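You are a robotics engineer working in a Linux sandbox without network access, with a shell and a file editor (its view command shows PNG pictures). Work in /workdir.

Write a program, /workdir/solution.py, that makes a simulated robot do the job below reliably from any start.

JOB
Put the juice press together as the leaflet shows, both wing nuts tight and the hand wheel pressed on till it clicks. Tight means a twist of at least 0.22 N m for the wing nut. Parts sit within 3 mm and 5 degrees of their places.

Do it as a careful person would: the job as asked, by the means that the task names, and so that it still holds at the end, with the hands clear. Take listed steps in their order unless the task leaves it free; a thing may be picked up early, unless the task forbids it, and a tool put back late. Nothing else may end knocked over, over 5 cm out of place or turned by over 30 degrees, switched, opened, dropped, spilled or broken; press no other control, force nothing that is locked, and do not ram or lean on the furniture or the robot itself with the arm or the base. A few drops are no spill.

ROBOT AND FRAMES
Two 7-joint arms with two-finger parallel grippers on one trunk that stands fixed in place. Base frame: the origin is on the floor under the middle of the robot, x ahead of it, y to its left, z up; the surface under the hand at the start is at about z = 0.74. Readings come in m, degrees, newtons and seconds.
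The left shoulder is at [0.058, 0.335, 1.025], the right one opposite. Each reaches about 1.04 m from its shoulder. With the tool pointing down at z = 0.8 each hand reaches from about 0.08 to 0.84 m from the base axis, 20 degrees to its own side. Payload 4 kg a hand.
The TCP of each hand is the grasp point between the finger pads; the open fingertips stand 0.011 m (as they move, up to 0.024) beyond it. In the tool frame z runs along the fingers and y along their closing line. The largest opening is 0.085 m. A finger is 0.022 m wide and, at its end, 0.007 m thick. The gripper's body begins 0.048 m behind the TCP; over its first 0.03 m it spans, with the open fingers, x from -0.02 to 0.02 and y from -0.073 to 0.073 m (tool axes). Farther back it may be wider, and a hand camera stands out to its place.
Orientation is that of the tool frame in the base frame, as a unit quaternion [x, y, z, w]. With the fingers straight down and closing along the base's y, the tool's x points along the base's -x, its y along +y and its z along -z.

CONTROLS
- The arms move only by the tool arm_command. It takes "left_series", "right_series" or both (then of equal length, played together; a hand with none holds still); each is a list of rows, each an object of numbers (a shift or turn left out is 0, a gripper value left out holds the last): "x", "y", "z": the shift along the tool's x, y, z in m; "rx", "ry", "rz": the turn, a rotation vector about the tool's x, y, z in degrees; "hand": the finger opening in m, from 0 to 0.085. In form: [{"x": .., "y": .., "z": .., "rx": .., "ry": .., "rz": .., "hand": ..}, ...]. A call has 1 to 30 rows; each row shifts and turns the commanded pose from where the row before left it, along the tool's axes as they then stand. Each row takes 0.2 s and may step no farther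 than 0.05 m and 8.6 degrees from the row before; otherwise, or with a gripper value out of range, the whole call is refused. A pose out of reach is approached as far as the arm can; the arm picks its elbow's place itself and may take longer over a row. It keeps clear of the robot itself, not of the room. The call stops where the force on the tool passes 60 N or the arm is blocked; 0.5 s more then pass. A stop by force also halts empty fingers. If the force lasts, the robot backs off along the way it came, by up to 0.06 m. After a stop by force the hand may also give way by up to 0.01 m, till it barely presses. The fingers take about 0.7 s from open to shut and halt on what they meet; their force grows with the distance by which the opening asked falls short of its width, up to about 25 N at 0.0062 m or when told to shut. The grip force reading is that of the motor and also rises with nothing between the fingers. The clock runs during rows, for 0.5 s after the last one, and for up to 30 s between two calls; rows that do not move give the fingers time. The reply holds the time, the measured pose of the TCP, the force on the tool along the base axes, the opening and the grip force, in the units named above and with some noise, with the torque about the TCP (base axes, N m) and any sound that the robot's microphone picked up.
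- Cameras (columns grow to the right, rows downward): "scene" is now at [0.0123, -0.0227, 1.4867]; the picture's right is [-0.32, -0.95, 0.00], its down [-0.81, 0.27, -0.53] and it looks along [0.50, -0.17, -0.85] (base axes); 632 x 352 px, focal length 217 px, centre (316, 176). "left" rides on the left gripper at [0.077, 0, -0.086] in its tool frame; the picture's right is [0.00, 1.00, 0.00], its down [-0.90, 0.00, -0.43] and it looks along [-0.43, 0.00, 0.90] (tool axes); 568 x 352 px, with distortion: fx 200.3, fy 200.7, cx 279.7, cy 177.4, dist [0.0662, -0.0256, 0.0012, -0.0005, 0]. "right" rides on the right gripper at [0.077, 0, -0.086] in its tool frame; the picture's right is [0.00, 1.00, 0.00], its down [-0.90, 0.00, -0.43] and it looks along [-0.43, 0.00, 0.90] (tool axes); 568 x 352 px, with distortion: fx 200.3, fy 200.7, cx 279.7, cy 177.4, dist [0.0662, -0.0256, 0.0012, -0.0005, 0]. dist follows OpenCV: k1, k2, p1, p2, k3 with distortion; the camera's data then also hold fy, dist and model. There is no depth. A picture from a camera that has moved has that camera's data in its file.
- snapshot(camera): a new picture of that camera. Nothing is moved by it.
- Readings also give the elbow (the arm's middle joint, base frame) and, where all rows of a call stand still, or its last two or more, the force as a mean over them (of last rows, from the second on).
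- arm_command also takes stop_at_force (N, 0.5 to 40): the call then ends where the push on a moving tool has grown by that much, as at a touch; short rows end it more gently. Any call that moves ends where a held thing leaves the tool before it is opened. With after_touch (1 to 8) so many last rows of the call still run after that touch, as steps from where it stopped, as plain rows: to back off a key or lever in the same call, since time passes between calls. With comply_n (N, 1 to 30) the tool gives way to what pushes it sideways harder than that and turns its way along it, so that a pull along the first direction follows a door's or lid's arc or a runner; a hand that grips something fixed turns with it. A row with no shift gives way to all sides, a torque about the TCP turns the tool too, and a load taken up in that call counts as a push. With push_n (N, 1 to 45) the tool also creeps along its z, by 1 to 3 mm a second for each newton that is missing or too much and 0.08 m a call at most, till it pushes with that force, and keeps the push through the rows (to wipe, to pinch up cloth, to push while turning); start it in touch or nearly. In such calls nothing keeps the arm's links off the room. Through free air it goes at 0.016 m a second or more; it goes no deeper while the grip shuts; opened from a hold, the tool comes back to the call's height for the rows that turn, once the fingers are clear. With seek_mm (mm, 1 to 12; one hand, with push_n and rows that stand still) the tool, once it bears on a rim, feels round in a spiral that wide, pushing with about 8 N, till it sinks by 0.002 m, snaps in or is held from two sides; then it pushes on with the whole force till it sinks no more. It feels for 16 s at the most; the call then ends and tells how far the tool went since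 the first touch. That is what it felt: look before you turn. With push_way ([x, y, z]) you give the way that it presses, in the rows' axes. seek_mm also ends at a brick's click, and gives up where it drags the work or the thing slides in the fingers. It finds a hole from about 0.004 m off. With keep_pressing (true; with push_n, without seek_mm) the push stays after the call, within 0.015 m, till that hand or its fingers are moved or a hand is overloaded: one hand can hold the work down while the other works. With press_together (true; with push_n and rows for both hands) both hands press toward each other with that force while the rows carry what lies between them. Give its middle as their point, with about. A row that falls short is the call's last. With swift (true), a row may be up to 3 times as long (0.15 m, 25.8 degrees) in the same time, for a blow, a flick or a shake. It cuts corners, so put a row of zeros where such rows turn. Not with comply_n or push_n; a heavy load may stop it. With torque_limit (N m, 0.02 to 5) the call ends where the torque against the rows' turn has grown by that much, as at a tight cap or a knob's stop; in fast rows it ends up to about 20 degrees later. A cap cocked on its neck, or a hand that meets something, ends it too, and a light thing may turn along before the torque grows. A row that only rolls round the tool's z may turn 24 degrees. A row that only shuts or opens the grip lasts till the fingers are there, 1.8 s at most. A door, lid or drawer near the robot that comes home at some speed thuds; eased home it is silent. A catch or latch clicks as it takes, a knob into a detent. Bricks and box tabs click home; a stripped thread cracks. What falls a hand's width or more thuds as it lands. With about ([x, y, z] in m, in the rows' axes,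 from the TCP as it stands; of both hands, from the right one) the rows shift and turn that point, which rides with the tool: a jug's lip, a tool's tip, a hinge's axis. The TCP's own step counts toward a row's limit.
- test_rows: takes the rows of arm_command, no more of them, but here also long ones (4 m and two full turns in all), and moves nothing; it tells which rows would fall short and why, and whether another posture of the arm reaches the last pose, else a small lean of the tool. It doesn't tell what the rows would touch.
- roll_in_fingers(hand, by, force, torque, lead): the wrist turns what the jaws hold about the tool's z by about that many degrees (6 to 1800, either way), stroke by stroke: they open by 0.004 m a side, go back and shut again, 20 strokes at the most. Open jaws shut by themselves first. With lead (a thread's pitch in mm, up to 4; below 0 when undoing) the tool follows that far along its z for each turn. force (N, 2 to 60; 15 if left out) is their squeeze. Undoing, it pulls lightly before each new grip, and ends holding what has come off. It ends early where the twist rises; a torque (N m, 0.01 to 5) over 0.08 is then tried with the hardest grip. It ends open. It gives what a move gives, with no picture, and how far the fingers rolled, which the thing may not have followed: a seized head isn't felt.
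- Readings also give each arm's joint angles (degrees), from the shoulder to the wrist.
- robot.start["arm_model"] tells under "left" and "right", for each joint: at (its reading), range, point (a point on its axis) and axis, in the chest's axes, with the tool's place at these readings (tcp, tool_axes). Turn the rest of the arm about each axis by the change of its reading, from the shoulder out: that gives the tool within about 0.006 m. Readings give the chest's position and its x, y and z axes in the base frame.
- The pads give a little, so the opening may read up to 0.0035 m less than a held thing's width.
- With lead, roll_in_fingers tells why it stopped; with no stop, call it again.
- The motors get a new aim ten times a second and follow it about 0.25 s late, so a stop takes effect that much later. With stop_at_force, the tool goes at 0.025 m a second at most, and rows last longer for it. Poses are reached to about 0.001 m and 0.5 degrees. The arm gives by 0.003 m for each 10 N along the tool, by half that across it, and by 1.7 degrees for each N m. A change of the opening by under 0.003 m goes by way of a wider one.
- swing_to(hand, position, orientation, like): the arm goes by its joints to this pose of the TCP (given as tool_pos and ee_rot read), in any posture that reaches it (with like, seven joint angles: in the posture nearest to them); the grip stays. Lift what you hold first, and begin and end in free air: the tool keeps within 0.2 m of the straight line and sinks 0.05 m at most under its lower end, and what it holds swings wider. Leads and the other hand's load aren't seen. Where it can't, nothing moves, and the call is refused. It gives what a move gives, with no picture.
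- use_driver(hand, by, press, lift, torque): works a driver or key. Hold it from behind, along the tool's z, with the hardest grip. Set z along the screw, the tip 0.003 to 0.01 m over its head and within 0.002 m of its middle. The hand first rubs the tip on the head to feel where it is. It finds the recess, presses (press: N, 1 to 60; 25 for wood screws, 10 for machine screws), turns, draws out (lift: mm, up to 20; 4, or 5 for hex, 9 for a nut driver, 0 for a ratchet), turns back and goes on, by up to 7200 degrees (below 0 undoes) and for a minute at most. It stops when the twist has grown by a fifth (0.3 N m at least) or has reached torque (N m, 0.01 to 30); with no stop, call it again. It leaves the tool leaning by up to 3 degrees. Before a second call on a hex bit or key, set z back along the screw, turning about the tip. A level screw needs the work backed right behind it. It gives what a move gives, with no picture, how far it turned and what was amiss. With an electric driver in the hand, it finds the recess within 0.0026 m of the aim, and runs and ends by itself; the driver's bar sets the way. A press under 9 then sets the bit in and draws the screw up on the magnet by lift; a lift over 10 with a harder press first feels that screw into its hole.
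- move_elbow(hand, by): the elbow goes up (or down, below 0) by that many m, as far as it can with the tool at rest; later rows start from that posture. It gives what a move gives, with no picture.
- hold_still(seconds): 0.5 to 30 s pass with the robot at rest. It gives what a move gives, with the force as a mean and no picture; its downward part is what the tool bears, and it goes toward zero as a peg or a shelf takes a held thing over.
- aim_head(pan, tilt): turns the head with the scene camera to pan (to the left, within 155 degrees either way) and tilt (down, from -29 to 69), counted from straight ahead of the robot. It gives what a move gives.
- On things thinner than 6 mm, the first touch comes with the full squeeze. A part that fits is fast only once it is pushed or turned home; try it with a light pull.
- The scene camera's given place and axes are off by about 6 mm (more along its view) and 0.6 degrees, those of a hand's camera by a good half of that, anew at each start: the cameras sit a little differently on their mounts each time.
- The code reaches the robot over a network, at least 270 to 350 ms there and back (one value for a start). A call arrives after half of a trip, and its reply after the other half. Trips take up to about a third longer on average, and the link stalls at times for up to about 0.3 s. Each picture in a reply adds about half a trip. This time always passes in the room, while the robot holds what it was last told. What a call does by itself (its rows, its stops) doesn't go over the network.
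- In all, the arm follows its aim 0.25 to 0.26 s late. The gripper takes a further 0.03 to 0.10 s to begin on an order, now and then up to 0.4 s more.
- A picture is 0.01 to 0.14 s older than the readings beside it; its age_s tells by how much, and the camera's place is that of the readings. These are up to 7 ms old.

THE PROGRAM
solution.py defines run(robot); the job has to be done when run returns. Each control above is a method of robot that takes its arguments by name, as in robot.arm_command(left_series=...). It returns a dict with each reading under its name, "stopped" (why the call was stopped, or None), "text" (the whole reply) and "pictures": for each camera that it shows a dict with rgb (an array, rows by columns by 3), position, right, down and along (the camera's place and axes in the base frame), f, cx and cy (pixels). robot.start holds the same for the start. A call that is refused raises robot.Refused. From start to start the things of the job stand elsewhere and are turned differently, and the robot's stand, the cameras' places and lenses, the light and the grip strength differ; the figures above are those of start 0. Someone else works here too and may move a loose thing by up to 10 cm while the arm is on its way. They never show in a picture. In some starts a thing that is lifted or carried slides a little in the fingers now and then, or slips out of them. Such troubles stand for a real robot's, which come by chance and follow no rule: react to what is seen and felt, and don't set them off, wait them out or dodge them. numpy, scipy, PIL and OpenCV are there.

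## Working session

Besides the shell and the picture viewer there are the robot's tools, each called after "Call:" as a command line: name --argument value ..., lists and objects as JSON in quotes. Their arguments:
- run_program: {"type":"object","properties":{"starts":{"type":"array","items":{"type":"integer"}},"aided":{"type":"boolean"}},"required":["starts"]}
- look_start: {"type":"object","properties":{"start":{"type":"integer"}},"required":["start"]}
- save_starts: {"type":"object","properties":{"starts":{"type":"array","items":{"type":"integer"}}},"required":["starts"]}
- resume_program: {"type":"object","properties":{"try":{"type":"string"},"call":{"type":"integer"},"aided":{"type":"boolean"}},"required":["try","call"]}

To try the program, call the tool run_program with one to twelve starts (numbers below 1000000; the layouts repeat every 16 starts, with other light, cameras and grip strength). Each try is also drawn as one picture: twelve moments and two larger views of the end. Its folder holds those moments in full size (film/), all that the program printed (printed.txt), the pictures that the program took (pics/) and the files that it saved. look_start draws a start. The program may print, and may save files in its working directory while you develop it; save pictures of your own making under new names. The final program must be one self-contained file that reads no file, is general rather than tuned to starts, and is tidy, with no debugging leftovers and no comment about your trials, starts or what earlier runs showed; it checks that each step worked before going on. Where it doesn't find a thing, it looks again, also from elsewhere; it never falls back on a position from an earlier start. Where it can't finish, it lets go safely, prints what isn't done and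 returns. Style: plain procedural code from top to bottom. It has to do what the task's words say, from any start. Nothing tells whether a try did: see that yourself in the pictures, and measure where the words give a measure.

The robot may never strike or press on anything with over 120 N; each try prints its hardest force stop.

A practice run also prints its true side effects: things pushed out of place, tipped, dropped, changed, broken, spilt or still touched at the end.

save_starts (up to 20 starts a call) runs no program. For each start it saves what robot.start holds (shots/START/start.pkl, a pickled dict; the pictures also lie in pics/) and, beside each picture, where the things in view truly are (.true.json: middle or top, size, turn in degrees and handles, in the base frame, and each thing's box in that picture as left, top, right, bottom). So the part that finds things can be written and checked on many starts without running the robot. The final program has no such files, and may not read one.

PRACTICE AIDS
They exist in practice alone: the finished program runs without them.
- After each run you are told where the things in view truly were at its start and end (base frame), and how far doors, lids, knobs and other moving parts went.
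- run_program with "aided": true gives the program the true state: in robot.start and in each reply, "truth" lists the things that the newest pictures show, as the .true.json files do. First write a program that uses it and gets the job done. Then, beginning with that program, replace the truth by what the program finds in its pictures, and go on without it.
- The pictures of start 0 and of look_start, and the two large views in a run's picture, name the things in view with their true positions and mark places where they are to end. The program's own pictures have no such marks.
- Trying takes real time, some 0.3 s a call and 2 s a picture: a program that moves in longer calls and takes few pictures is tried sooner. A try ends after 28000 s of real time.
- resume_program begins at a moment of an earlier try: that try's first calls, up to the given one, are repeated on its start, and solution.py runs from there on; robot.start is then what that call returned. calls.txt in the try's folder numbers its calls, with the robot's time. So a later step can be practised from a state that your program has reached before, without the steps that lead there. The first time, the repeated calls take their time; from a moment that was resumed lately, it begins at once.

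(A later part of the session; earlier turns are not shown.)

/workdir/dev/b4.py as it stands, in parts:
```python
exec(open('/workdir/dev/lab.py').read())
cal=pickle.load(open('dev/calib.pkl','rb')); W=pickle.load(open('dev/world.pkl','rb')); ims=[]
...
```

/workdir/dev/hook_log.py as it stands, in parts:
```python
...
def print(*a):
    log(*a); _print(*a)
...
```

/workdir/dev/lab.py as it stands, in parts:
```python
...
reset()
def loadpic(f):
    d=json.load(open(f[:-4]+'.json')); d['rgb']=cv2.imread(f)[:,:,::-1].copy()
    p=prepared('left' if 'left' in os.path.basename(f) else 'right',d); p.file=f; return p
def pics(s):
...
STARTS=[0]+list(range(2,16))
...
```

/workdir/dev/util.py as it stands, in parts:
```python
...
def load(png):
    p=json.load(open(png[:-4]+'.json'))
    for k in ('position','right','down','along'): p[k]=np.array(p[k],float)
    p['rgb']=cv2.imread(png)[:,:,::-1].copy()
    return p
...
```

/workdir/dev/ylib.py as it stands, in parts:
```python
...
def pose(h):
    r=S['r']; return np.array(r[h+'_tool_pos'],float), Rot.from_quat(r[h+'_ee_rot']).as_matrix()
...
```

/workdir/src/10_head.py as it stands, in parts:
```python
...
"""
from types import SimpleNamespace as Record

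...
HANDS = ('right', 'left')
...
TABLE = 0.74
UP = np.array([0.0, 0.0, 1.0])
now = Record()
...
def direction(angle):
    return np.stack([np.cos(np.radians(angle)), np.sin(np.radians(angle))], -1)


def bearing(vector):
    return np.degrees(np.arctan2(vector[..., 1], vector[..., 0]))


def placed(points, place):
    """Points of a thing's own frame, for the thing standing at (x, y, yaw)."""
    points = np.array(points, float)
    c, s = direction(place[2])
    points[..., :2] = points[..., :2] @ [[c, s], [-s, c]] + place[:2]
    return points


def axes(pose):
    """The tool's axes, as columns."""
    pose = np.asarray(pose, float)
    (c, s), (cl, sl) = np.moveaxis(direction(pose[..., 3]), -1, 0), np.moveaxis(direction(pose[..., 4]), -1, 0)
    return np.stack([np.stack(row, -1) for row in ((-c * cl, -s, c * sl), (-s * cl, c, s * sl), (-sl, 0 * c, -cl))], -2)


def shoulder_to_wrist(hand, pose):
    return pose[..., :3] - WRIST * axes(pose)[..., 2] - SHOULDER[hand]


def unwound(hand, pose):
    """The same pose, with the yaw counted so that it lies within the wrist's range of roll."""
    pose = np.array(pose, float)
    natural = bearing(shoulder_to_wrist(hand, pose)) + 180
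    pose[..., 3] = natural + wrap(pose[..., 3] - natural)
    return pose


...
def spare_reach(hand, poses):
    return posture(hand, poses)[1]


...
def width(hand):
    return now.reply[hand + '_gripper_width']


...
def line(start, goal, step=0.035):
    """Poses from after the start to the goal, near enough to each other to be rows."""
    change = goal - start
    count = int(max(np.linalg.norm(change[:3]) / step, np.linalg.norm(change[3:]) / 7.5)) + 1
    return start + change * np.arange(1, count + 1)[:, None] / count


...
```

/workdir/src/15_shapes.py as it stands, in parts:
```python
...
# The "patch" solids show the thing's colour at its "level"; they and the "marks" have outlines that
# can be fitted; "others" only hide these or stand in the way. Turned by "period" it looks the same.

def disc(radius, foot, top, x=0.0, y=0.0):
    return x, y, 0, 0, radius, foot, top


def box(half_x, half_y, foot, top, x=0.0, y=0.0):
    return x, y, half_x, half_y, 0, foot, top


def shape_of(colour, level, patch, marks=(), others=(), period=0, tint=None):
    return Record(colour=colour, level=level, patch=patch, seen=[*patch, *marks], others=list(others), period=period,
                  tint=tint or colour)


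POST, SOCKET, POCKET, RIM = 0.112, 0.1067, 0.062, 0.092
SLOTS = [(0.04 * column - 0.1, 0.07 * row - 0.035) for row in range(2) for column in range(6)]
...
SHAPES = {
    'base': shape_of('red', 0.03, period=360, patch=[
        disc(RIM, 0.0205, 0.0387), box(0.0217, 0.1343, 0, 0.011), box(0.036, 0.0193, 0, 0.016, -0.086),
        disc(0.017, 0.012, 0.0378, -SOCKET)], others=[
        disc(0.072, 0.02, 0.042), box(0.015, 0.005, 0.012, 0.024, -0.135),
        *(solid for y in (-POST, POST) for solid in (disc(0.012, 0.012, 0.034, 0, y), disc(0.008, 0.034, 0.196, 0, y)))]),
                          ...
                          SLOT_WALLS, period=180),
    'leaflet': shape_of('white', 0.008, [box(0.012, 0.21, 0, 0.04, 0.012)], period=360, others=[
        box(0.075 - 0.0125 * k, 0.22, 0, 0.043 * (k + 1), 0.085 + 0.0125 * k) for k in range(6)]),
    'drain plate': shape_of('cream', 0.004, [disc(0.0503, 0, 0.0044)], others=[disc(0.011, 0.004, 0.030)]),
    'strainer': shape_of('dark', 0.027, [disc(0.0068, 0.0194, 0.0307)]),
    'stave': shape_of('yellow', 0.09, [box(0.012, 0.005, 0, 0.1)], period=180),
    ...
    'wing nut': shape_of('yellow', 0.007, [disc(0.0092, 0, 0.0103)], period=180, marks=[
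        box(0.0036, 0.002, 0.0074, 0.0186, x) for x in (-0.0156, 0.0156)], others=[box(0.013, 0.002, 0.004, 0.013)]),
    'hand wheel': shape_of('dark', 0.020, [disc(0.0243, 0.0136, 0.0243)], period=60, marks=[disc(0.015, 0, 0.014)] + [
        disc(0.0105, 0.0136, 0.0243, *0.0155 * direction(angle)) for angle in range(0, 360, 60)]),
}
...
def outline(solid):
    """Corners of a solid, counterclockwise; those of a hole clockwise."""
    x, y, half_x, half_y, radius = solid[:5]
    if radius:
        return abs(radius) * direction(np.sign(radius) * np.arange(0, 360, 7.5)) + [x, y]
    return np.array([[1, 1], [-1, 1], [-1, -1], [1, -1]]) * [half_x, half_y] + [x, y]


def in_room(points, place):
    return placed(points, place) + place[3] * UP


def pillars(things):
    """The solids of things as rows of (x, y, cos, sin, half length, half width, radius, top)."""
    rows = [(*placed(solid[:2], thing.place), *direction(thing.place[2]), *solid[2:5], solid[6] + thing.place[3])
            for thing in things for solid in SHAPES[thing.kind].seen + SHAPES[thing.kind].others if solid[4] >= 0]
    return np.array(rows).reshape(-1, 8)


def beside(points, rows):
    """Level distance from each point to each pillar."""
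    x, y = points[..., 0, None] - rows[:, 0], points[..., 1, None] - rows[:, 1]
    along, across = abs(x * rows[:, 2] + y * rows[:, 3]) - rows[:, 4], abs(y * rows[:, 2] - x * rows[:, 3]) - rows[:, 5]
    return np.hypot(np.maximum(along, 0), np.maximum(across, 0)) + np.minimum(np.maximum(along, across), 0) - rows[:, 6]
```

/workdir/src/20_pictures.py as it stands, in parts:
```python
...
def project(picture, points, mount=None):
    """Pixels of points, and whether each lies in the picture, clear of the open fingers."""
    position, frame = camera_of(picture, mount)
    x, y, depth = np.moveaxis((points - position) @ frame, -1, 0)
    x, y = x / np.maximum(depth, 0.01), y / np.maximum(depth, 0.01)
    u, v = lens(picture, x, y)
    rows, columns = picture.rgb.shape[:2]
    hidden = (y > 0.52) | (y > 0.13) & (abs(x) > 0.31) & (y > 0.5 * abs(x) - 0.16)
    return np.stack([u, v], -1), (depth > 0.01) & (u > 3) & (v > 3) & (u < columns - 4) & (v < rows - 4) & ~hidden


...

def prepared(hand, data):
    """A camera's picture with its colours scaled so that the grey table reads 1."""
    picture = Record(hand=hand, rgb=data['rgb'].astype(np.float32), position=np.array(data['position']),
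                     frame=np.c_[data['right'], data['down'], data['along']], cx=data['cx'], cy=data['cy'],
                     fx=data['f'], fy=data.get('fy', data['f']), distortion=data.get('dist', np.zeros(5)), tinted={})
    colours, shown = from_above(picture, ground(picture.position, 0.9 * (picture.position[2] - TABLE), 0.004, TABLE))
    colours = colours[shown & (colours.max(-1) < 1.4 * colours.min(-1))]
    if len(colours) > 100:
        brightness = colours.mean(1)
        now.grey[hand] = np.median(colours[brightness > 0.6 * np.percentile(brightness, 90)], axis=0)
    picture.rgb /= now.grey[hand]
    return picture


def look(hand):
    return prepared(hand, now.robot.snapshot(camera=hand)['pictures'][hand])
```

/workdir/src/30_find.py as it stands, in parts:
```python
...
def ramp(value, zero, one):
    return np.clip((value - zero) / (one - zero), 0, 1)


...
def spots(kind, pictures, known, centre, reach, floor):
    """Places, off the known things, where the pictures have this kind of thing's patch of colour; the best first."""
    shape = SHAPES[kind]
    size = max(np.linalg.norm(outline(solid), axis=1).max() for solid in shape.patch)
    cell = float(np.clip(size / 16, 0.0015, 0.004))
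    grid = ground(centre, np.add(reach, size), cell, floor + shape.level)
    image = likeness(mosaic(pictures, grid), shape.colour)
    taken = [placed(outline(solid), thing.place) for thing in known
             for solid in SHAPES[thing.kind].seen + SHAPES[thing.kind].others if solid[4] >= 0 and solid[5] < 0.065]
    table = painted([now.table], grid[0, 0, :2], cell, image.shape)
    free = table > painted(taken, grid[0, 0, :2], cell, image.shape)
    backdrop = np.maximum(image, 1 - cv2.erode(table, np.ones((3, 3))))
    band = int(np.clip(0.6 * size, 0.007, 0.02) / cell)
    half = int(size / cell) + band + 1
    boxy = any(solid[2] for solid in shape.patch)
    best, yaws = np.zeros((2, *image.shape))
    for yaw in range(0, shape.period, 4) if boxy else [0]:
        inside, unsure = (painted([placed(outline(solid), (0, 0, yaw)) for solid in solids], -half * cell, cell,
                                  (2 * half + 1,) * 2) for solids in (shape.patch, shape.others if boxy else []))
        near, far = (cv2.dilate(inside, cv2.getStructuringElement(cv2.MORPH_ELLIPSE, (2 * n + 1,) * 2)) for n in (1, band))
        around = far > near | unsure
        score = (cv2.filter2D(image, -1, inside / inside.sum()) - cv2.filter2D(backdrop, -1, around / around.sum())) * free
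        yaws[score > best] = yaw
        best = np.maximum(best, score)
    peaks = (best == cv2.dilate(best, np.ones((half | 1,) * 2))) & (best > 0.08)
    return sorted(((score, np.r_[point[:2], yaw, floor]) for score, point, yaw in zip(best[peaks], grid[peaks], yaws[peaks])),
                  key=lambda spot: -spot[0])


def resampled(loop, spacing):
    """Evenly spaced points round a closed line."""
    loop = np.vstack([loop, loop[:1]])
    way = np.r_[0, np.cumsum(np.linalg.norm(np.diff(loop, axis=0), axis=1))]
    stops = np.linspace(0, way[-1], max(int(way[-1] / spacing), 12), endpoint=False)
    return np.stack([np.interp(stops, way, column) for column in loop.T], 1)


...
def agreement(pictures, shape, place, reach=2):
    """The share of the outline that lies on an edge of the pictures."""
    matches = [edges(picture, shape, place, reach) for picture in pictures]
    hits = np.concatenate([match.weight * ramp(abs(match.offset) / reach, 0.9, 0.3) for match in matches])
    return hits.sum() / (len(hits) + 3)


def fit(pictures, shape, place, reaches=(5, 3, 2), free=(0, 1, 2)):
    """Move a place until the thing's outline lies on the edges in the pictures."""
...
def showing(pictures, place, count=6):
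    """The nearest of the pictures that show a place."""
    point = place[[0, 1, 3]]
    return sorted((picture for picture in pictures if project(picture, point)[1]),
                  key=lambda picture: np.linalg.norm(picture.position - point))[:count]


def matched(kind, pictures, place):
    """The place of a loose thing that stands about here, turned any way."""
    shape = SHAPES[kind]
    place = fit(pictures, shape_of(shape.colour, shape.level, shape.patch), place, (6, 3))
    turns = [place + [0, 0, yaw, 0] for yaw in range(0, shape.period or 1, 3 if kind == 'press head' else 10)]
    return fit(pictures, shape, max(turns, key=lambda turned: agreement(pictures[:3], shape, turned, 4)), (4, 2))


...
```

View /workdir/pics/a.png

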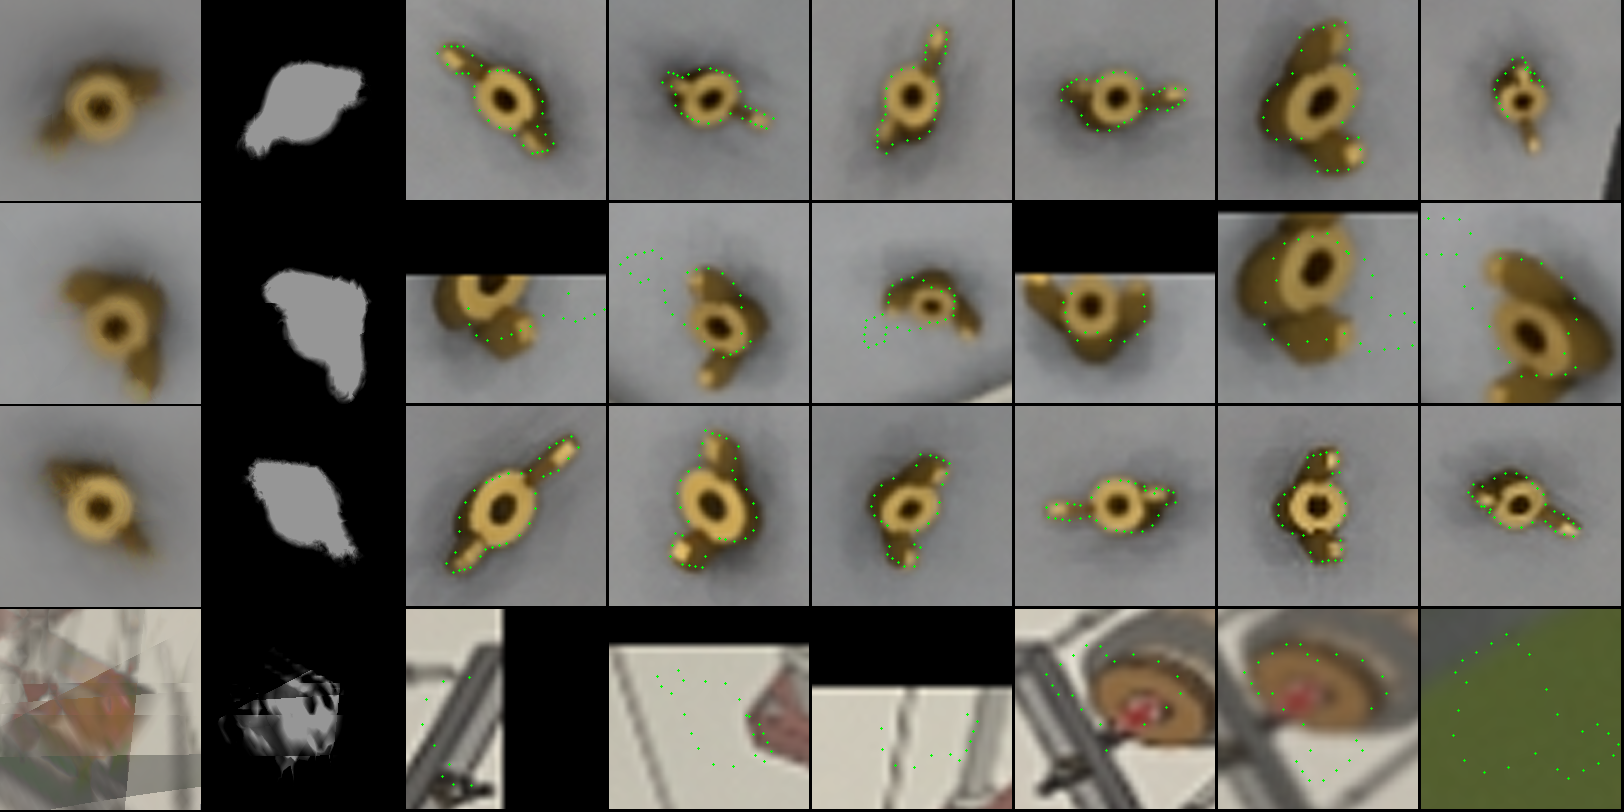

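```bash
cd /workdir && python - <<'E'
s=open('src/30_find.py').read()
s=s.replace('''    """The nearest of the pictures that show a place."""
    point = place[[0, 1, 3]]
    return sorted((picture for picture in pictures if project(picture, point)[1]),
                  key=lambda picture: np.linalg.norm(picture.position - point))[:count]''','''    """The nearest of the pictures that show a place and its close surroundings."""
    points = in_room(0.02 * np.r_[np.eye(3), -np.eye(3)[:2]], place)
    return sorted((picture for picture in pictures if project(picture, points)[1].all()),
                  key=lambda picture: np.linalg.norm(picture.position - points[2]))[:count]''')
s=s.replace('''    place = fit(pictures, shape_of(shape.colour, shape.level, shape.patch), place, (6, 3))
    turns = [place + [0, 0, yaw, 0] for yaw in range(0, shape.period or 1, 3 if kind == 'press head' else 10)]
    return fit(pictures, shape, max(turns, key=lambda turned: agreement(pictures[:3], shape, turned, 4)), (4, 2))''','''    for reach in (5, 3):
        turns = [place + [0, 0, yaw, 0] for yaw in range(0, shape.period or 1, 4 if kind == 'press head' else 12)]
        place = max(turns, key=lambda turned: agreement(pictures[:3], shape, turned, reach + 1))
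        place = fit(pictures, shape, place, (reach, reach - 1))
    return place''')
open('src/30_find.py','w').write(s)
E
(python dev/b3.py > /tmp/b3.txt 2>&1 &); sed -n 1,200p dev/ylib.py | head -80; cat shots/3/pics/000_scene.true.json | head -c 1500
```

```text
import numpy as np, cv2, pickle, time
from scipy.spatial.transform import Rotation as Rot
np.set_printoptions(precision=4,suppress=True,linewidth=170)
S={}
SH={'left':np.array([0.058,0.335,1.025]),'right':np.array([0.058,-0.335,1.025])}
def wrap(a): return (a+180)%360-180
def note(r,h=None,tag=''):
    S['r']=r
    if h:
        known=('stopped in row','time','left_','right_','chest','head pan','left joints','right joints')
        extra=[l for l in r['text'].split('\n') if not l.startswith(known)]
        p,y,l=state(h)
        print(f"{tag:10s} t{r['time']:.1f} {h[0]} p{p*1000} y{y:.2f} l{l:.2f} side{np.degrees(np.arcsin(pose(h)[1][2,1])):.2f} F{r[h+'_wrist_force']} T{r[h+'_wrist_torque']} w{r[h+'_gripper_width']} g{r[h+'_finger_force']} q{np.round(r[h+'_joint angles']).astype(int)}",(r['stopped'] or '').split('; the commanded')[0].replace('the force on the tool changed by as much as was asked','TOUCH'),extra or '')
    return r
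def pose(h):
    r=S['r']; return np.array(r[h+'_tool_pos'],float), Rot.from_quat(r[h+'_ee_rot']).as_matrix()
def tool(yaw,lean=0): return Rot.from_euler('ZY',[yaw,180-lean],degrees=True).as_matrix()
def heading(h,p): return np.degrees(np.arctan2(p[1]-SH[h][1],p[0]-SH[h][0]))
def unwrapped(h,p,yaw,lean):
    hd=heading(h,p-0.309*tool(yaw,lean)[:,2]); return hd+180+wrap(yaw-hd-180)
def state(h):
    p,R=pose(h); yaw=np.degrees(np.arctan2(-R[0,1],R[1,1]))
    lean=np.degrees(np.arctan2(-R[2,0],-R[2,2]))
    return p,unwrapped(h,p,yaw,lean),lean
def rows_for(p0,R0,poses):
    rows=[]
    for p,R in poses:
        d=R0.T@(p-p0); rv=Rot.from_matrix(R0.T@R).as_rotvec(degrees=True)
        rows.append(dict(zip(('x','y','z','rx','ry','rz'),map(float,np.r_[d,rv])))); p0,R0=p,R
    return rows
def blend(h,p,R,k=0.35):
    pm,Rm=pose(h)
    S[h]=(p+k*(pm-p),R@Rot.from_rotvec(k*Rot.from_matrix(R.T@Rm).as_rotvec()).as_matrix())
def shift(h,d,n=1,tag='shift',**kw):
    d=pose(h)[1].T@np.array(d,float)/n
    return cmd(h,[dict(x=float(d[0]),y=float(d[1]),z=float(d[2]))]*n,tag,**kw)
def settle(h,p): return shift(h,np.array(p)-pose(h)[0],tag='settle')
def go(h,*ways,hand=None,step=0.04,tag='go',still=0,**kw):
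    p0,R0=S.get(h) or pose(h); cur=state(h); poses=[]
    for w in ways:
        p=np.array(w[0],float); lean=w[2] if len(w)>2 else cur[2]; yaw=unwrapped(h,p,w[1],lean) if len(w)>1 else cur[1]
        n=max(1,int(np.ceil(max(np.linalg.norm(p-cur[0])/step,np.hypot(yaw-cur[1],lean-cur[2])/7.8))))
        for t in np.arange(1,n+1)/n: poses.append((cur[0]+t*(p-cur[0]),tool(cur[1]+t*(yaw-cur[1]),cur[2]+t*(lean-cur[2]))))
        cur=(p,yaw,lean)
    rows=rows_for(p0,R0,poses)+[{'x':0.0} for _ in range(still)]
    if hand is not None: rows[0]['hand']=hand
    for i in range(0,len(rows),30):
        r=note(S['robot'].arm_command(**{h+'_series':rows[i:i+30]},**kw),h,tag)
        if r['stopped']: break
    blend(h,*poses[-1],1 if r['stopped'] else 0.35)
    return r
def cmd(h,rows,tag='cmd',**kw): S[h]=None; return note(S['robot'].arm_command(**{h+'_series':rows},**kw),h,tag)
def grip(h,w): return cmd(h,[{'hand':w}],'grip')
def snap(c,names=()):
    r=S['robot'].snapshot(camera=c)
    for t in r.get('truth',[]):
        if any(n in t['name'] for n in names): print('   truth',t['name'],t['centre'],t['yaw'],t['tilt'],t['foot_top_z'])
    return r
def begin(robot): S['robot']=robot; note(robot.start)
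def posture(h,p,yaw,lean):
    R=tool(yaw,lean); w=np.array(p)-0.309*R[:,2]-SH[h]; a,b=0.4208,0.3143
    d=min(np.linalg.norm(w),0.734); hd=np.arctan2(w[1],w[0])
    j4=np.arccos((d*d-a*a-b*b)/(2*a*b)); j2=np.arctan2(np.hypot(w[0],w[1]),w[2])-np.arctan2(b*np.sin(j4),a+b*np.cos(j4))
    F=Rot.from_euler('ZY',[hd,j2+j4]).as_matrix()
    j5,j6,j7=Rot.from_matrix(F.T@R).as_euler('ZYZ',degrees=True)
    hd,j2,j4=np.degrees([hd,j2,j4]); j7=wrap(j7+180)
    return [hd,j2,0,j4,-j5,j6,-j7] if h=='right' else [-hd,j2,0,j4,j5,j6,j7]
def swing(h,p,yaw,lean=0):
    q=posture(h,p,yaw,lean); S[h]=None
    return note(S['robot'].swing_to(hand=h,position=[float(v) for v in p],orientation=[float(v) for v in Rot.from_matrix(tool(yaw,lean)).as_quat()],like=[float(v) for v in q]),h,'swing')
{"time_s": 0.0, "things": [{"name": "drain plate", "centre": [0.29, 0.117, 0.755], "size": [0.101, 0.101, 0.03], "yaw": -132.0, "tilt": 0, "foot_top_z": [0.74, 0.77], "box": [203, 251, 240, 288]}, {"name": "juice strainer", "centre": [0.451, 0.253, 0.757], "size": [0.03, 0.03, 0.034], "yaw": -177.0, "tilt": 0, "foot_top_z": [0.74, 0.774], "box": [152, 236, 165, 247]}, {"name": "oak stave", "centre": [0.576, 0.127, 0.802], "size": [0.024, 0.01, 0.1], "yaw": -95.0, "tilt": 0, "foot_top_z": [0.752, 0.852], "box": [173, 173, 193, 192]}, {"name": "oak stave", "centre": [0.573, 0.087, 0.802], "size": [0.024, 0.01, 0.1], "yaw": -95.0, "tilt": 0, "foot_top_z": [0.752, 0.852], "box": [187, 168, 206, 187]}, {"name": "oak stave", "centre": [0.57, 0.047, 0.802], "size": [0.024, 0.01, 0.1], "yaw": -95.0, "tilt": 0, "foot_top_z": [0.752, 0.852], "box": [200, 164, 218, 183]}, {"name": "oak stave", "centre": [0.567, 0.008, 0.802], "size": [0.024, 0.01, 0.1], "yaw": -95.0, "tilt": 0, "foot_top_z": [0.752, 0.852], "box": [214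, 160, 230, 179]}, {"name": "oak stave", "centre": [0.563, -0.032, 0.802], "size": [0.024, 0.01, 0.1], "yaw": -95.0, "tilt": 0, "foot_top_z": [0.752, 0.852], "box": [227, 155, 241, 175]}, {"name": "oak stave", "centre": [0.56, -0.072, 0.802], "size": [0.024, 0.01, 0.1], "yaw": -95.0, "tilt": 0, "foot_top_z": [0.752, 0.852], "box": [239, 151, 252, 171]}, {"name": "oak stave", "centre": [0.646, 0.122, 0.802], "size": [0.024, 0.01, 0.1], "yaw": -95.0, "tilt": 0, "foot_top_z":
```

```bash
cd /workdir && cat /tmp/b3.txt | cut -c30-; for r in 006 007 008; do echo == $r; sed -n '/^def run/,$p' runs/${r}_start1/solution.py | cut -c1-220; done; grep -n "TOUCH\|seek\|sank" runs/006_start1/printed.txt | cut -c1-260 | head -30
```

```text
op 0.89/0.07 e0.2 |  head 0.63/0.10 e0.5 0.1 | plate 0.77/0.10 e0.1 | wheel 0.79/0.17  | g nut 0.71/0.71  | g nut 0.71/0.14  | ainer 0.88/0.33 e0.9 |  23
op 0.83/0.07 e0.6 |  head 0.65/0.13 e0.5 -0.2 | plate 0.77/0.08 e0.9 | wheel 0.76/0.18  | g nut 0.71/0.62  | g nut 0.62/0.10  | ainer 0.80/0.22 e0.3 |  22
op 0.77/0.09 e1.2 |  head 0.68/0.10 e0.8 0.3 | plate 0.74/0.09 e0.7 | wheel 0.76/0.18  | g nut 0.73/0.61  | g nut 0.61/0.09  | ainer 0.86/0.43 e0.8 |  22
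3/0.10 e1.8 |  head 0.55/0.10 e1.2 0.3 | plate 0.79/0.07 e1.5 | wheel 0.77/0.15  | g nut 0.72/0.72  | g nut 0.72/0.12  | ainer 0.84/0.35 e1.0 |  19
== 006
def run(robot):
    begin(robot)
    swing('left',[0.3,0.5,1.1],210)
    h='right'
    H=np.array([0.6427,-0.4815,0]); y=222.41
    swing(h,H+Z*0.95,y); snap(h)
    go(h,(H+Z*0.865,y,0),hand=0.045); settle(h,H+Z*0.86)
    shift(h,-Z*0.029,stop_at_force=5)
    grip(h,0.0); snap(h,['head'])
    go(h,(H+Z*0.9,y,0),still=4); snap(h,['head'])
    go(h,(np.array([0.56,-0.42,1.0]),240,0),(np.array([0.52,-0.35,1.05]),270,0),(B+Z*1.05,270,0),(B+Z*0.975,270,0),step=0.03)
    settle(h,B+Z*0.965); snap(h,['head']); snap('scene',['head'])
    r=shift(h,-Z*0.042,2,stop_at_force=6)
    if r[h+'_tool_pos'][2]>0.94: cmd(h,[{'x':0.0}]*3,'seek',push_n=10,seek_mm=3)
    grip(h,0.05)
    go(h,(B+Z*1.03,270,0)); snap(h,['head'])
    N=np.array([0.4188,-0.6045,0]); y=130.5
    go(h,(np.array([0.45,-0.4,1.03]),200,0),(N+Z*0.9,y,0),(N+Z*0.80,y,0),hand=0.034); snap(h); settle(h,N+Z*0.79)
    shift(h,-Z*0.035,stop_at_force=5)
    shift(h,Z*0.0025)
    grip(h,0.0); snap(h)
    K=B+u(-90)*0.112
    go(h,(N+Z*1.0,y,0),(K+Z*1.0,90,0),(K+Z*0.97,90,0)); settle(h,K+Z*0.965); snap(h)
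    r=shift(h,-Z*0.02,stop_at_force=4); snap(h)
    for i in range(5):
        cmd(h,[{'rz':15.0}]*4,'turn',push_n=4,torque_limit=0.2)
    snap(h)
    grip(h,0.04)
    shift(h,Z*0.04); snap(h)
== 007
def run(robot):
    begin(robot)
    h='right'
    for N,y,K in ((np.array([0.4188,-0.6045,0]),130.5,B+u(-90)*0.112),(np.array([0.3913,-0.0544,0]),133.7,B+u(90)*0.112)):
        go(h,(pose(h)[0]*[1,1,0]+Z*1.03,),(np.array([0.40,N[1],1.03]),200,0),(N+Z*0.9,y,0),(N+Z*0.80,y,0),hand=0.034); settle(h,N+Z*0.79)
        shift(h,-Z*0.035,stop_at_force=5)
        shift(h,Z*0.001)
        grip(h,0.0); snap(h)
        r=go(h,(N+Z*1.0,y,0),(K+Z*1.0,320,0),(K+Z*0.975,320,0))
        if r['stopped']: continue
        settle(h,K+Z*0.967); snap(h)
        r=shift(h,-Z*0.02,stop_at_force=4); snap(h)
        for i in range(4):
            cmd(h,[{'rz':15.0}]*4,'turn',push_n=4,torque_limit=0.2)
        snap(h)
        r=shift(h,Z*0.003,stop_at_force=4)
        grip(h,0.05)
        shift(h,Z*0.04); snap(h)
        break
== 008
def run(robot):
    begin(robot)
    h='right'
    for i in range(3):
        r=note(robot.roll_in_fingers(hand=h,by=1440,force=15,torque=0.3,lead=1.25),h,'roll'); snap(h)
        print(r['text'])
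        if 'twist' in r['text']: break
    S[h]=None
    p=pose(h)[0]
    go(h,(p+Z*0.05,),hand=0.06); snap(h)
    W=np.array([0.3909,-0.4984,0]); y=187.5
    go(h,(W+Z*1.0,y,0),(W+Z*0.81,y,0),hand=0.065); settle(h,W+Z*0.80); snap(h)
    shift(h,-Z*0.031,stop_at_force=5)
    grip(h,0.0); snap(h)
    r=go(h,(W+Z*1.03,y,0),(B+Z*1.03,y,0),(B+Z*1.0,y,0))
    settle(h,B+Z*0.992); snap(h)
    r=shift(h,-Z*0.035,stop_at_force=5); snap(h)
    r=cmd(h,[{'x':0.0}]*3,'seek',push_n=25,seek_mm=3); snap(h)
    r=shift(h,Z*0.004,stop_at_force=4)
    grip(h,0.07)
    shift(h,Z*0.04); snap(h)
14:shift      t32.8 r p[ 520.4 -108.9  930.8] y270.32 l0.08 side-0.24 F[0.3, 0.5, -4.3] T[-0.19, 0.02, -0.02] w0.026 g42.5 q[ 15  34 -17  82  11  65  56] stopped in row 2 (right hand): TOUCH 
20:shift      t44.9 r p[ 418.5 -604.2  763.1] y130.46 l0.10 side0.05 F[0.0, 0.4, 0.7] T[-0.01, -0.03, -0.03] w0.035 g0.0 q[-28  42  14 106 -17  34   4] stopped in row 1 (right hand): TOUCH 
25:shift      t55.2 r p[ 519.1 -221.1  959.9] y90.65 l-0.24 side-0.08 F[-0.2, -0.4, 1.1] T[0.0, 0.02, 0.0] w0.0 g31.3 q[ 25  27  18  89  -8  66 -95] stopped in row 1 (right hand): TOUCH 
```

```bash
cd /workdir && cat /tmp/b3.txt | cut -c1-3,30- | tail -11; python - <<'E'
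s=open('src/15_shapes.py').read()
s=s.replace('''# can be fitted; "others" only hide these or stand in the way. Turned by "period" it looks the same.
''','''# can be fitted; "others" hide these; the "bulk" is what stands in the hand's way. Turned by its
# "period" a thing looks the same; 0 means round.
''')
s=s.replace('''def shape_of(colour, level, patch, marks=(), others=(), period=0, tint=None):
    return Record(colour=colour, level=level, patch=patch, seen=[*patch, *marks], others=list(others), period=period,
                  tint=tint or colour)''','''def shape_of(colour, level, patch, marks=(), others=(), bulk=None, period=0, tint=None):
    return Record(colour=colour, level=level, patch=patch, seen=[*patch, *marks], others=list(others), period=period,
                  bulk=bulk or [solid for solid in (*patch, *marks, *others) if solid[4] >= 0], tint=tint or colour)''')
s=s.replace("[disc(0.0068, 0.0194, 0.0307)]),","[disc(0.0068, 0.0194, 0.0307)],\n                         bulk=[disc(0.015, 0, 0.017), disc(0.007, 0.017, 0.034)]),")
s=s.replace("others=[box(0.013, 0.002, 0.004, 0.013)]),","others=[box(0.013, 0.002, 0.004, 0.013)],\n        bulk=[disc(0.0092, 0, 0.0103), box(0.021, 0.002, 0.004, 0.019)]),")
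s=s.replace("for angle in range(0, 360, 60)]),","for angle in range(0, 360, 60)],\n        bulk=[disc(0.027, 0, 0.026)]),")
s=s.replace("for thing in things for solid in SHAPES[thing.kind].seen + SHAPES[thing.kind].others if solid[4] >= 0]","for thing in things for solid in SHAPES[thing.kind].bulk]")
s=s.replace('''    'leaflet': shape_of(''','''    'leaflet': shape_of(''')
open('src/15_shapes.py','w').write(s)
s=open('src/30_find.py').read()
s=s.replace('''    taken = [placed(outline(solid), thing.place) for thing in known
             for solid in SHAPES[thing.kind].seen + SHAPES[thing.kind].others if solid[4] >= 0 and solid[5] < 0.065]''','''    taken = [placed(outline(solid), thing.place) for thing in known for solid in SHAPES[thing.kind].bulk
             if thing.place[3] + solid[5] < floor + 0.065 and thing.place[3] + solid[6] > floor]''')
open('src/30_find.py','w').write(s)
s=open('src/20_pictures.py').read()
s=s.replace("clear of the open fingers.","clear of the fingers.")
s=s.replace("(abs(x) > 0.31)","(abs(x) > 3.65 * picture.opening)")
s=s.replace("def prepared(hand, data):","def prepared(hand, data, opening):")
s=s.replace("distortion=data.get('dist', np.zeros(5)), tinted={})","distortion=data.get('dist', np.zeros(5)),\n                     opening=opening, tinted={})")
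s=s.replace("['pictures'][hand])","['pictures'][hand], width(hand))")
open('src/20_pictures.py','w').write(s)
s=open('dev/lab.py').read()
s=s.replace("else 'right',d)","else 'right',d,opening)").replace("def loadpic(f):","def loadpic(f,opening=0.085):")
open('dev/lab.py','w').write(s)
E
cat > src/40_plan.py <<'E'


# ---------------------------------------------------------------- planning

def grip_of(span, opening, pinch, deep, step=15, yaw=0, aside=0.0):
    """A way to hold a thing. The fingers, opened this far, close on a span at the pinch height and reach deep
    below it. Their closing line lies at the yaw to the thing's y, or any number of steps further round."""
    return Record(span=span, opening=opening, pinch=pinch, deep=deep, step=step, yaw=yaw, aside=aside)


GRIPS = {
    'drain plate': [grip_of(0.0216, 0.042, 0.019, 0.010)],
    'strainer': [grip_of(0.014, 0.032, 0.027, 0.007)],
    'stave': [grip_of(0.010, 0.022, 0.087, 0.012, step=180), grip_of(0.024, 0.031, 0.091, 0.010, step=180, yaw=90)],
    'hoop': [grip_of(0.022, 0.038, 0.009, 0.007, aside=aside) for aside in (-0.0625, 0.0625)],
    'press head': [grip_of(0.026, 0.045, 0.078, 0.010, step=180)],
    'wing nut': [grip_of(0.0185, 0.032, 0.006, 0.0045, step=180)],
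    'hand wheel': [grip_of(0.0516, 0.066, 0.018, 0.009, step=60)],
}
LEANS = (0, -8, 8, -16, 16, -24, 24, -32, 32)
TRUNK = np.array([0, 0, 1, 0, 0, 0, 0.15, 2.0])
CRUISE = 0.845


def fingertip(opening):
    """How far the fingertips stand beyond the TCP."""
    return np.sqrt(0.057 ** 2 - (opening / 2 - 0.005) ** 2) - 0.0325


def hand_balls(opening):
    """Balls (x, y, z, radius) in the tool's frame that cover the hand."""
    tip, half = fingertip(opening), opening / 2
    finger = [(x, half + 0.0035, tip - back, 0.0035) for x in (-0.0075, 0, 0.0075) for back in (0.0035, 0.018, 0.033)]
    finger += [(0, half + 0.016, tip - 0.051, 0.014)] + [(0, 0.043 + 0.12 * opening, z, 0.02) for z in (-0.06, -0.08)]
    body = [(0, 0, z, 0.042) for z in np.arange(-0.09, -0.32, -0.036)] + [(0.082, 0, -0.097, 0.03), (0.05, 0, -0.175, 0.045)]
    return np.vstack([finger, np.multiply(finger, [1, -1, 1, 1]), body])


def load_balls(kind, place, pose):
    """Points round the underside of a thing, in the frame of the tool that holds it."""
    points = np.vstack([np.insert(resampled(outline(solid), 0.012), 2, solid[5], 1) for solid in SHAPES[kind].bulk])
    return np.insert((in_room(points, place) - pose[:3]) @ axes(pose), 3, 0, 1)


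def obstacles(without=None):
    return np.vstack([pillars([thing for thing in now.things if thing is not without]), TRUNK])


def spread(poses, balls, rows):
    """Level gap between each ball at each pose and each pillar, and the height of the balls' middles."""
    poses = np.atleast_2d(poses)
    middles = poses[:, None, :3] + np.einsum('nij,bj->nbi', axes(poses), balls[:, :3])
    return beside(middles, rows), middles[..., 2]


def clearance(poses, balls, rows):
    """The least room that the balls have at each pose. Fingertips and loads may be down on the table."""
    level, height = spread(poses, balls, rows)
    over = height[..., None] - rows[:, 7]
    room = (np.hypot(np.maximum(level, 0), np.maximum(over, 0)) + np.minimum(np.maximum(level, over), 0)).min(-1)
    return (np.where(balls[:, 3] > 0.01, np.minimum(room, height - TABLE), room) - balls[:, 3]).min(-1)


def raised(poses, balls, rows, margin, floor=TABLE):
    """The poses, lifted where needed so that the balls keep a margin over the pillars and the floor."""
    level, height = spread(poses, balls, rows)
    tops = np.maximum(np.where(level < balls[:, 3, None] + margin, rows[:, 7], 0).max(-1), floor)
    lift = np.maximum((tops + balls[:, 3] + margin - height).max(-1), 0)
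    return poses + np.outer(lift, [0, 0, 1, 0, 0]).reshape(np.shape(poses))


def route(hand, start, goal, balls, rows):
    """A path that rises, crosses over the obstacles and sinks, all within reach; None if there is none."""
    detours = [(0, 0)] + [size * direction(angle) for size in (0.06, 0.14) for angle in range(0, 360, 45)]
    least = min(0, spare_reach(hand, start)[0]) - 0.002
    for floor in (CRUISE, TABLE):
        for detour in detours:
            via = (start + goal) / 2 + [*detour, 0, 0, 0]
            path = raised(np.vstack([start, line(start, via), line(via, goal)]), balls, rows, 0.018, floor)
            need = raised(path * [1, 1, 0, 1, 1], balls, rows, 0.018, floor)[:, 2]
            need = np.maximum(need, np.maximum(np.r_[need[1:], 0], np.r_[0, need[:-1]]))
            need = np.minimum(np.maximum.accumulate(need), np.maximum.accumulate(need[::-1])[::-1])
            path[:, 2] = np.maximum(path[:, 2], need)
            corners = np.vstack([start, path, goal])
            path = np.vstack([line(*pair, 0.045) for pair in zip(corners, corners[1:])])
            if spare_reach(hand, path).min() > least:
                return path
    return None


def holds(hand, place, grip, lean, step):
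    """The poses in which a hand holds a thing at this place."""
    poses = np.zeros((360 // step, 5))
    poses[:, 3], poses[:, 4] = place[2] + grip.yaw + np.arange(0, 360, step), lean
    upright, sideways = direction(abs(lean))
    past_pinch = (grip.deep - 0.011 * sideways) / upright
    poses[:, :3] = place[[0, 1, 3]] + grip.pinch * UP - axes(poses) @ [0, grip.aside, fingertip(grip.span) - past_pinch]
    return unwound(hand, poses)


def awkwardness(hand, poses, grip, rows):
    """What each pose costs in room, reach and turn of the wrist; infinite where it can't be had."""
    spare = np.minimum(spare_reach(hand, poses), spare_reach(hand, poses + [0, 0, 0.05, 0, 0]))
    room = np.full(len(poses), -1.0)
    if spare.max() > 0:
        room[spare > 0] = clearance(poses[spare > 0], hand_balls(grip.opening), rows)
    roll = poses[:, 3] - bearing(shoulder_to_wrist(hand, poses)) - 180
    cost = 4 * ramp(room, 0.012, 0) ** 2 + 2 * ramp(spare, 0.04, 0) ** 2 + (roll / 180) ** 2 + abs(poses[:, 4]) / 25
    return np.where(room > 0.001, cost, np.inf)


def easiest(hand, place, grip, lean, step, rows):
    """The two easiest holds, with their costs."""
    poses = holds(hand, place, grip, lean, step)
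    costs = awkwardness(hand, poses, grip, rows)
    return [(costs[index], poses[index]) for index in costs.argsort()[:2] if costs[index] < np.inf]


def plan(things, target, leans=LEANS, any_yaw=False):
    """The easiest way to take one of these like things to the target, or None."""
    options = []
    around = [obstacles(thing) for thing in things]
    for hand, grip, lean in product(HANDS, GRIPS[things[0].kind], leans):
        puts = easiest(hand, target, grip, lean, 15 if any_yaw else grip.step, around[0])
        for thing, rows in zip(things, around) if puts else ():
            for (pick_cost, pick), (put_cost, put) in product(easiest(hand, thing.place, grip, lean, grip.step, rows), puts):
                options.append(Record(cost=pick_cost + put_cost + grip.yaw / 90, thing=thing, hand=hand, grip=grip,
                                      pick=pick, put=put, target=target, rows=rows))
    for option in sorted(options, key=lambda option: option.cost)[:40]:
        balls = np.vstack([hand_balls(option.grip.opening), load_balls(option.thing.kind, option.thing.place, option.pick)])
        if route(option.hand, option.pick, option.put, balls, option.rows) is not None:
            return option
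    return None
E
sed -i 's/^from types import SimpleNamespace as Record/from itertools import product\nfrom types import SimpleNamespace as Record/' src/10_head.py
cat > dev/c1.py <<'E'
exec(open('/workdir/dev/lab.py').read())
W=pickle.load(open('dev/world.pkl','rb'))
for s in ([int(a) for a in sys.argv[1:]] or STARTS):
    t0=time.time(); now.things=list(W[s]); K=lambda k:[t for t in now.things if t.kind==k and not getattr(t,'done',0)]
    base,rack=K('base')[0],K('rack')[0]
    now.things+=[Record(kind='stave',place=np.r_[placed(xy,rack.place),rack.place[2],0.752]) for xy in SLOTS]
    at=lambda x,y,yaw,z: np.r_[placed((x,y),base.place),base.place[2]+yaw,z]
    steps=[('drain plate',at(0,0,0,0.768)),('strainer',at(-SOCKET,0,0,0.762))]
    steps+=[('stave',at(*POCKET*direction(a),a+90,0.768)) for a in (-90,90,-60,-120,-30,-150,0,180,30,150,60,120)]
    steps+=[('hoop',at(0,0,0,0.858)),('press head',at(0,0,90,0.840)),('wing nut',at(0,-POST,0,0.930)),('wing nut',at(0,POST,0,0.930)),('hand wheel',at(0,0,0,0.945))]
    o=f'{s:2d} '
    for k,tg in steps:
        p=plan(K(k),tg,(0,) if k=='wing nut' else LEANS,k in('wing nut','hand wheel'))
        if p is None: o+=f'[{k[-5:]} NONE] '; t=K(k)[0]
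        else:
            t=p.thing; room=min(clearance(q,hand_balls(p.grip.opening),p.rows)[0] for q in(p.pick,p.put))
            o+=f"{k[-5:] if k!='stave' else ''}{p.hand[0].upper()}{'e' if p.grip.yaw else ''}{p.pick[4]:.0f}/{room*1000:.0f} "
        t.place=tg; t.done=1
    print(o,round(time.time()-t0),flush=True)
E
python dev/c1.py
```

```text
 2 op 0.83/0.07 e0.6 |  head 0.65/0.13 e0.5 -0.2 | plate 0.77/0.08 e0.9 | wheel 0.76/0.18  | g nut 0.71/0.62  | g nut 0.62/0.10  | ainer 0.80/0.22 e0.3 |  22
 3 op 0.77/0.09 e1.2 |  head 0.68/0.10 e0.8 0.3 | plate 0.74/0.09 e0.7 | wheel 0.76/0.18  | g nut 0.73/0.61  | g nut 0.61/0.09  | ainer 0.86/0.43 e0.8 |  22
 4 3/0.10 e1.8 |  head 0.55/0.10 e1.2 0.3 | plate 0.79/0.07 e1.5 | wheel 0.77/0.15  | g nut 0.72/0.72  | g nut 0.72/0.12  | ainer 0.84/0.35 e1.0 |  19
 5 op 0.86/0.10 e1.4 |  head 0.64/0.12 e0.6 0.2 | plate 0.84/0.07 e0.9 | wheel 0.76/0.20  | g nut 0.76/0.67  | g nut 0.67/0.13  | ainer 0.93/0.38 e1.3 |  21
 6 op 0.86/0.08 e0.4 |  head 0.82/0.11 e1.5 0.2 | plate 0.81/0.05 e1.0 | wheel 0.72/0.18  | g nut 0.76/0.65  | g nut 0.65/0.13  | ainer 0.88/0.36 e0.6 |  21
 7 op 0.79/0.11 e0.7 |  head 0.75/0.10 e0.8 -0.5 | plate 0.82/0.08 e0.5 | wheel 0.74/0.24  | g nut 0.75/0.66  | g nut 0.66/0.10  | ainer 0.85/0.43 e0.6 |  19
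 8 0.87/0.12 e1.6 |  head 0.67/0.11 e1.0 -0.1 | plate 0.83/0.11 e1.4 | wheel 0.79/0.20  | g nut 0.69/0.27  | g nut 0.27/0.27  | ainer 0.93/0.38 e0.9 |  20
 9 op 0.87/0.08 e0.9 |  head 0.61/0.10 e1.2 -0.2 | plate 0.76/0.06 e0.5 | wheel 0.77/0.19  | g nut 0.78/0.77  | g nut 0.77/0.16  | ainer 0.89/0.33 e0.6 |  19
10 5/0.08 e0.7 |  head 0.54/0.10 e0.5 0.2 | plate 0.81/0.06 e1.3 | wheel 0.76/0.20  | g nut 0.72/0.72  | g nut 0.72/0.15  | ainer 0.90/0.40 e0.4 |  19
11 0.85/0.07 e1.3 |  head 0.63/0.14 e0.9 -0.4 | plate 0.46/0.09 e0.8 | wheel 0.75/0.18  | g nut 0.75/0.70  | g nut 0.70/0.15  | ainer 0.92/0.39 e1.2 |  19
12 0.86/0.08 e0.9 |  head 0.60/0.10 e0.6 -0.5 | plate 0.54/0.09 e1.5 | wheel 0.76/0.15  | g nut 0.77/0.71  | g nut 0.71/0.17  | ainer 0.92/0.46 e0.8 |  19
 0 [plate NONE] ainerL0/6 R32/11 R32/11 R0/10 R0/10 R0/10 R0/10 R0/10 R0/10 R0/10 L0/10 R0/10 R0/10 hoopR0/13  headR0/36 g nutR0/8 g nutR0/8 wheelR0/21  1
 2 [plate NONE] ainerR16/7 Re0/6 Le0/5 R0/10 R0/10 R0/10 R0/10 R0/10 L0/10 L0/10 L0/10 L0/10 L0/10 hoopL0/14  headR0/36 g nutR0/8 [g nut NONE] wheelR0/21  1
 3 [plate NONE] ainerL0/6 R32/10 Le0/6 R0/10 R0/10 R0/10 R0/10 R0/10 L0/10 R0/10 L0/10 L0/10 L0/10 hoopR0/14  headR0/36 g nutR0/8 g nutL0/8 wheelR0/21  1
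 4 [plate NONE] ainerR0/6 Re0/6 Re0/5 R0/10 R0/10 R0/10 R0/10 R0/10 R-8/9 R-8/9 L-8/9 R16/8 L-8/9 hoopR0/13  headR0/26 g nutR0/8 g nutR0/8 wheelR0/21  2
 5 [plate NONE] ainerR0/6 Re0/6 Re0/6 R0/10 R0/10 R0/10 R-8/9 R-8/9 R-16/9 R-16/9 R-24/7 R24/7 R-32/4 hoopR0/13  headR0/36 [g nut NONE] [g nut NONE] wheelR0/21  1
 6 [plate NONE] ainerR0/6 Re0/6 Re0/6 R0/10 R0/10 R0/10 R0/10 R0/10 R0/10 R0/10 R0/10 R-8/9 R8/7 hoopR0/13  headR0/36 g nutR0/8 g nutR0/8 wheelR0/16  1
 7 [plate NONE] ainerR0/6 R32/10 Re-8/12 R0/10 R0/10 R0/10 R0/10 R0/10 L0/10 R0/10 L0/10 L0/10 L0/10 hoopR0/14  headR0/36 g nutR0/8 g nutL0/8 wheelR0/21  1
 8 [plate NONE] ainerR0/6 R32/10 Le0/8 R0/10 R0/10 R0/10 R0/10 R0/10 L0/10 R0/10 L0/10 L0/10 L0/10 hoopR0/14  headR0/36 g nutR0/8 g nutR0/8 wheelR0/21  2
 9 [plate NONE] ainerL0/6 Re0/6 Le0/6 R0/10 R0/10 R0/10 R0/10 R0/10 L0/10 L-8/9 L0/10 L0/10 L0/10 hoopR0/13  headR0/36 [g nut NONE] [g nut NONE] wheelR0/21  1
10 [plate NONE] ainerL0/6 Re0/6 Re0/5 R0/10 R0/10 R0/10 R-8/9 R-8/9 L-8/9 R0/10 L-8/9 [stave NONE] L-8/9 hoopR0/13  headR-16/12 g nutR0/8 g nutR0/8 wheelR0/21  3
11 [plate NONE] ainerR0/6 R32/10 Le0/5 R0/10 R0/10 R0/10 R0/10 R0/10 L0/10 R0/10 L0/10 L0/10 R0/10 hoopR0/13  headR0/36 g nutR0/8 g nutR0/8 wheelR0/21  1
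12 [plate NONE] ainerR0/6 R32/10 Le0/6 R0/10 R0/10 R0/10 R0/10 R0/10 L0/10 R0/10 L0/10 R0/10 R0/10 hoopL0/14  headR0/36 g nutR0/8 [g nut NONE] wheelR0/21  2
13 [plate NONE] ainerR0/6 Re0/5 Re0/5 R0/10 R0/10 R0/10 R0/10 R0/10 R0/10 R-8/9 R-8/9 R16/8 R-16/8 hoopR0/13  headR-16/37 g nutR0/8 [g nut NONE] wheelR0/21  1
14 [plate NONE] ainerL0/6 Re0/6 Le0/5 R0/10 R0/10 R0/10 R0/10 R0/10 L0/10 R0/10 L0/10 L0/10 L0/10 hoopR0/13  headR0/36 g nutR0/8 g nutR0/2 wheelR0/21  1
15 [plate NONE] ainerR0/6 R32/11 Re0/5 R0/10 L0/10 R0/10 R0/10 L-8/9 L0/10 L0/10 L0/10 L0/10 L0/10 hoopR0/13  headR0/36 g nutR0/8 g nutR0/8 wheelR0/21  2
```

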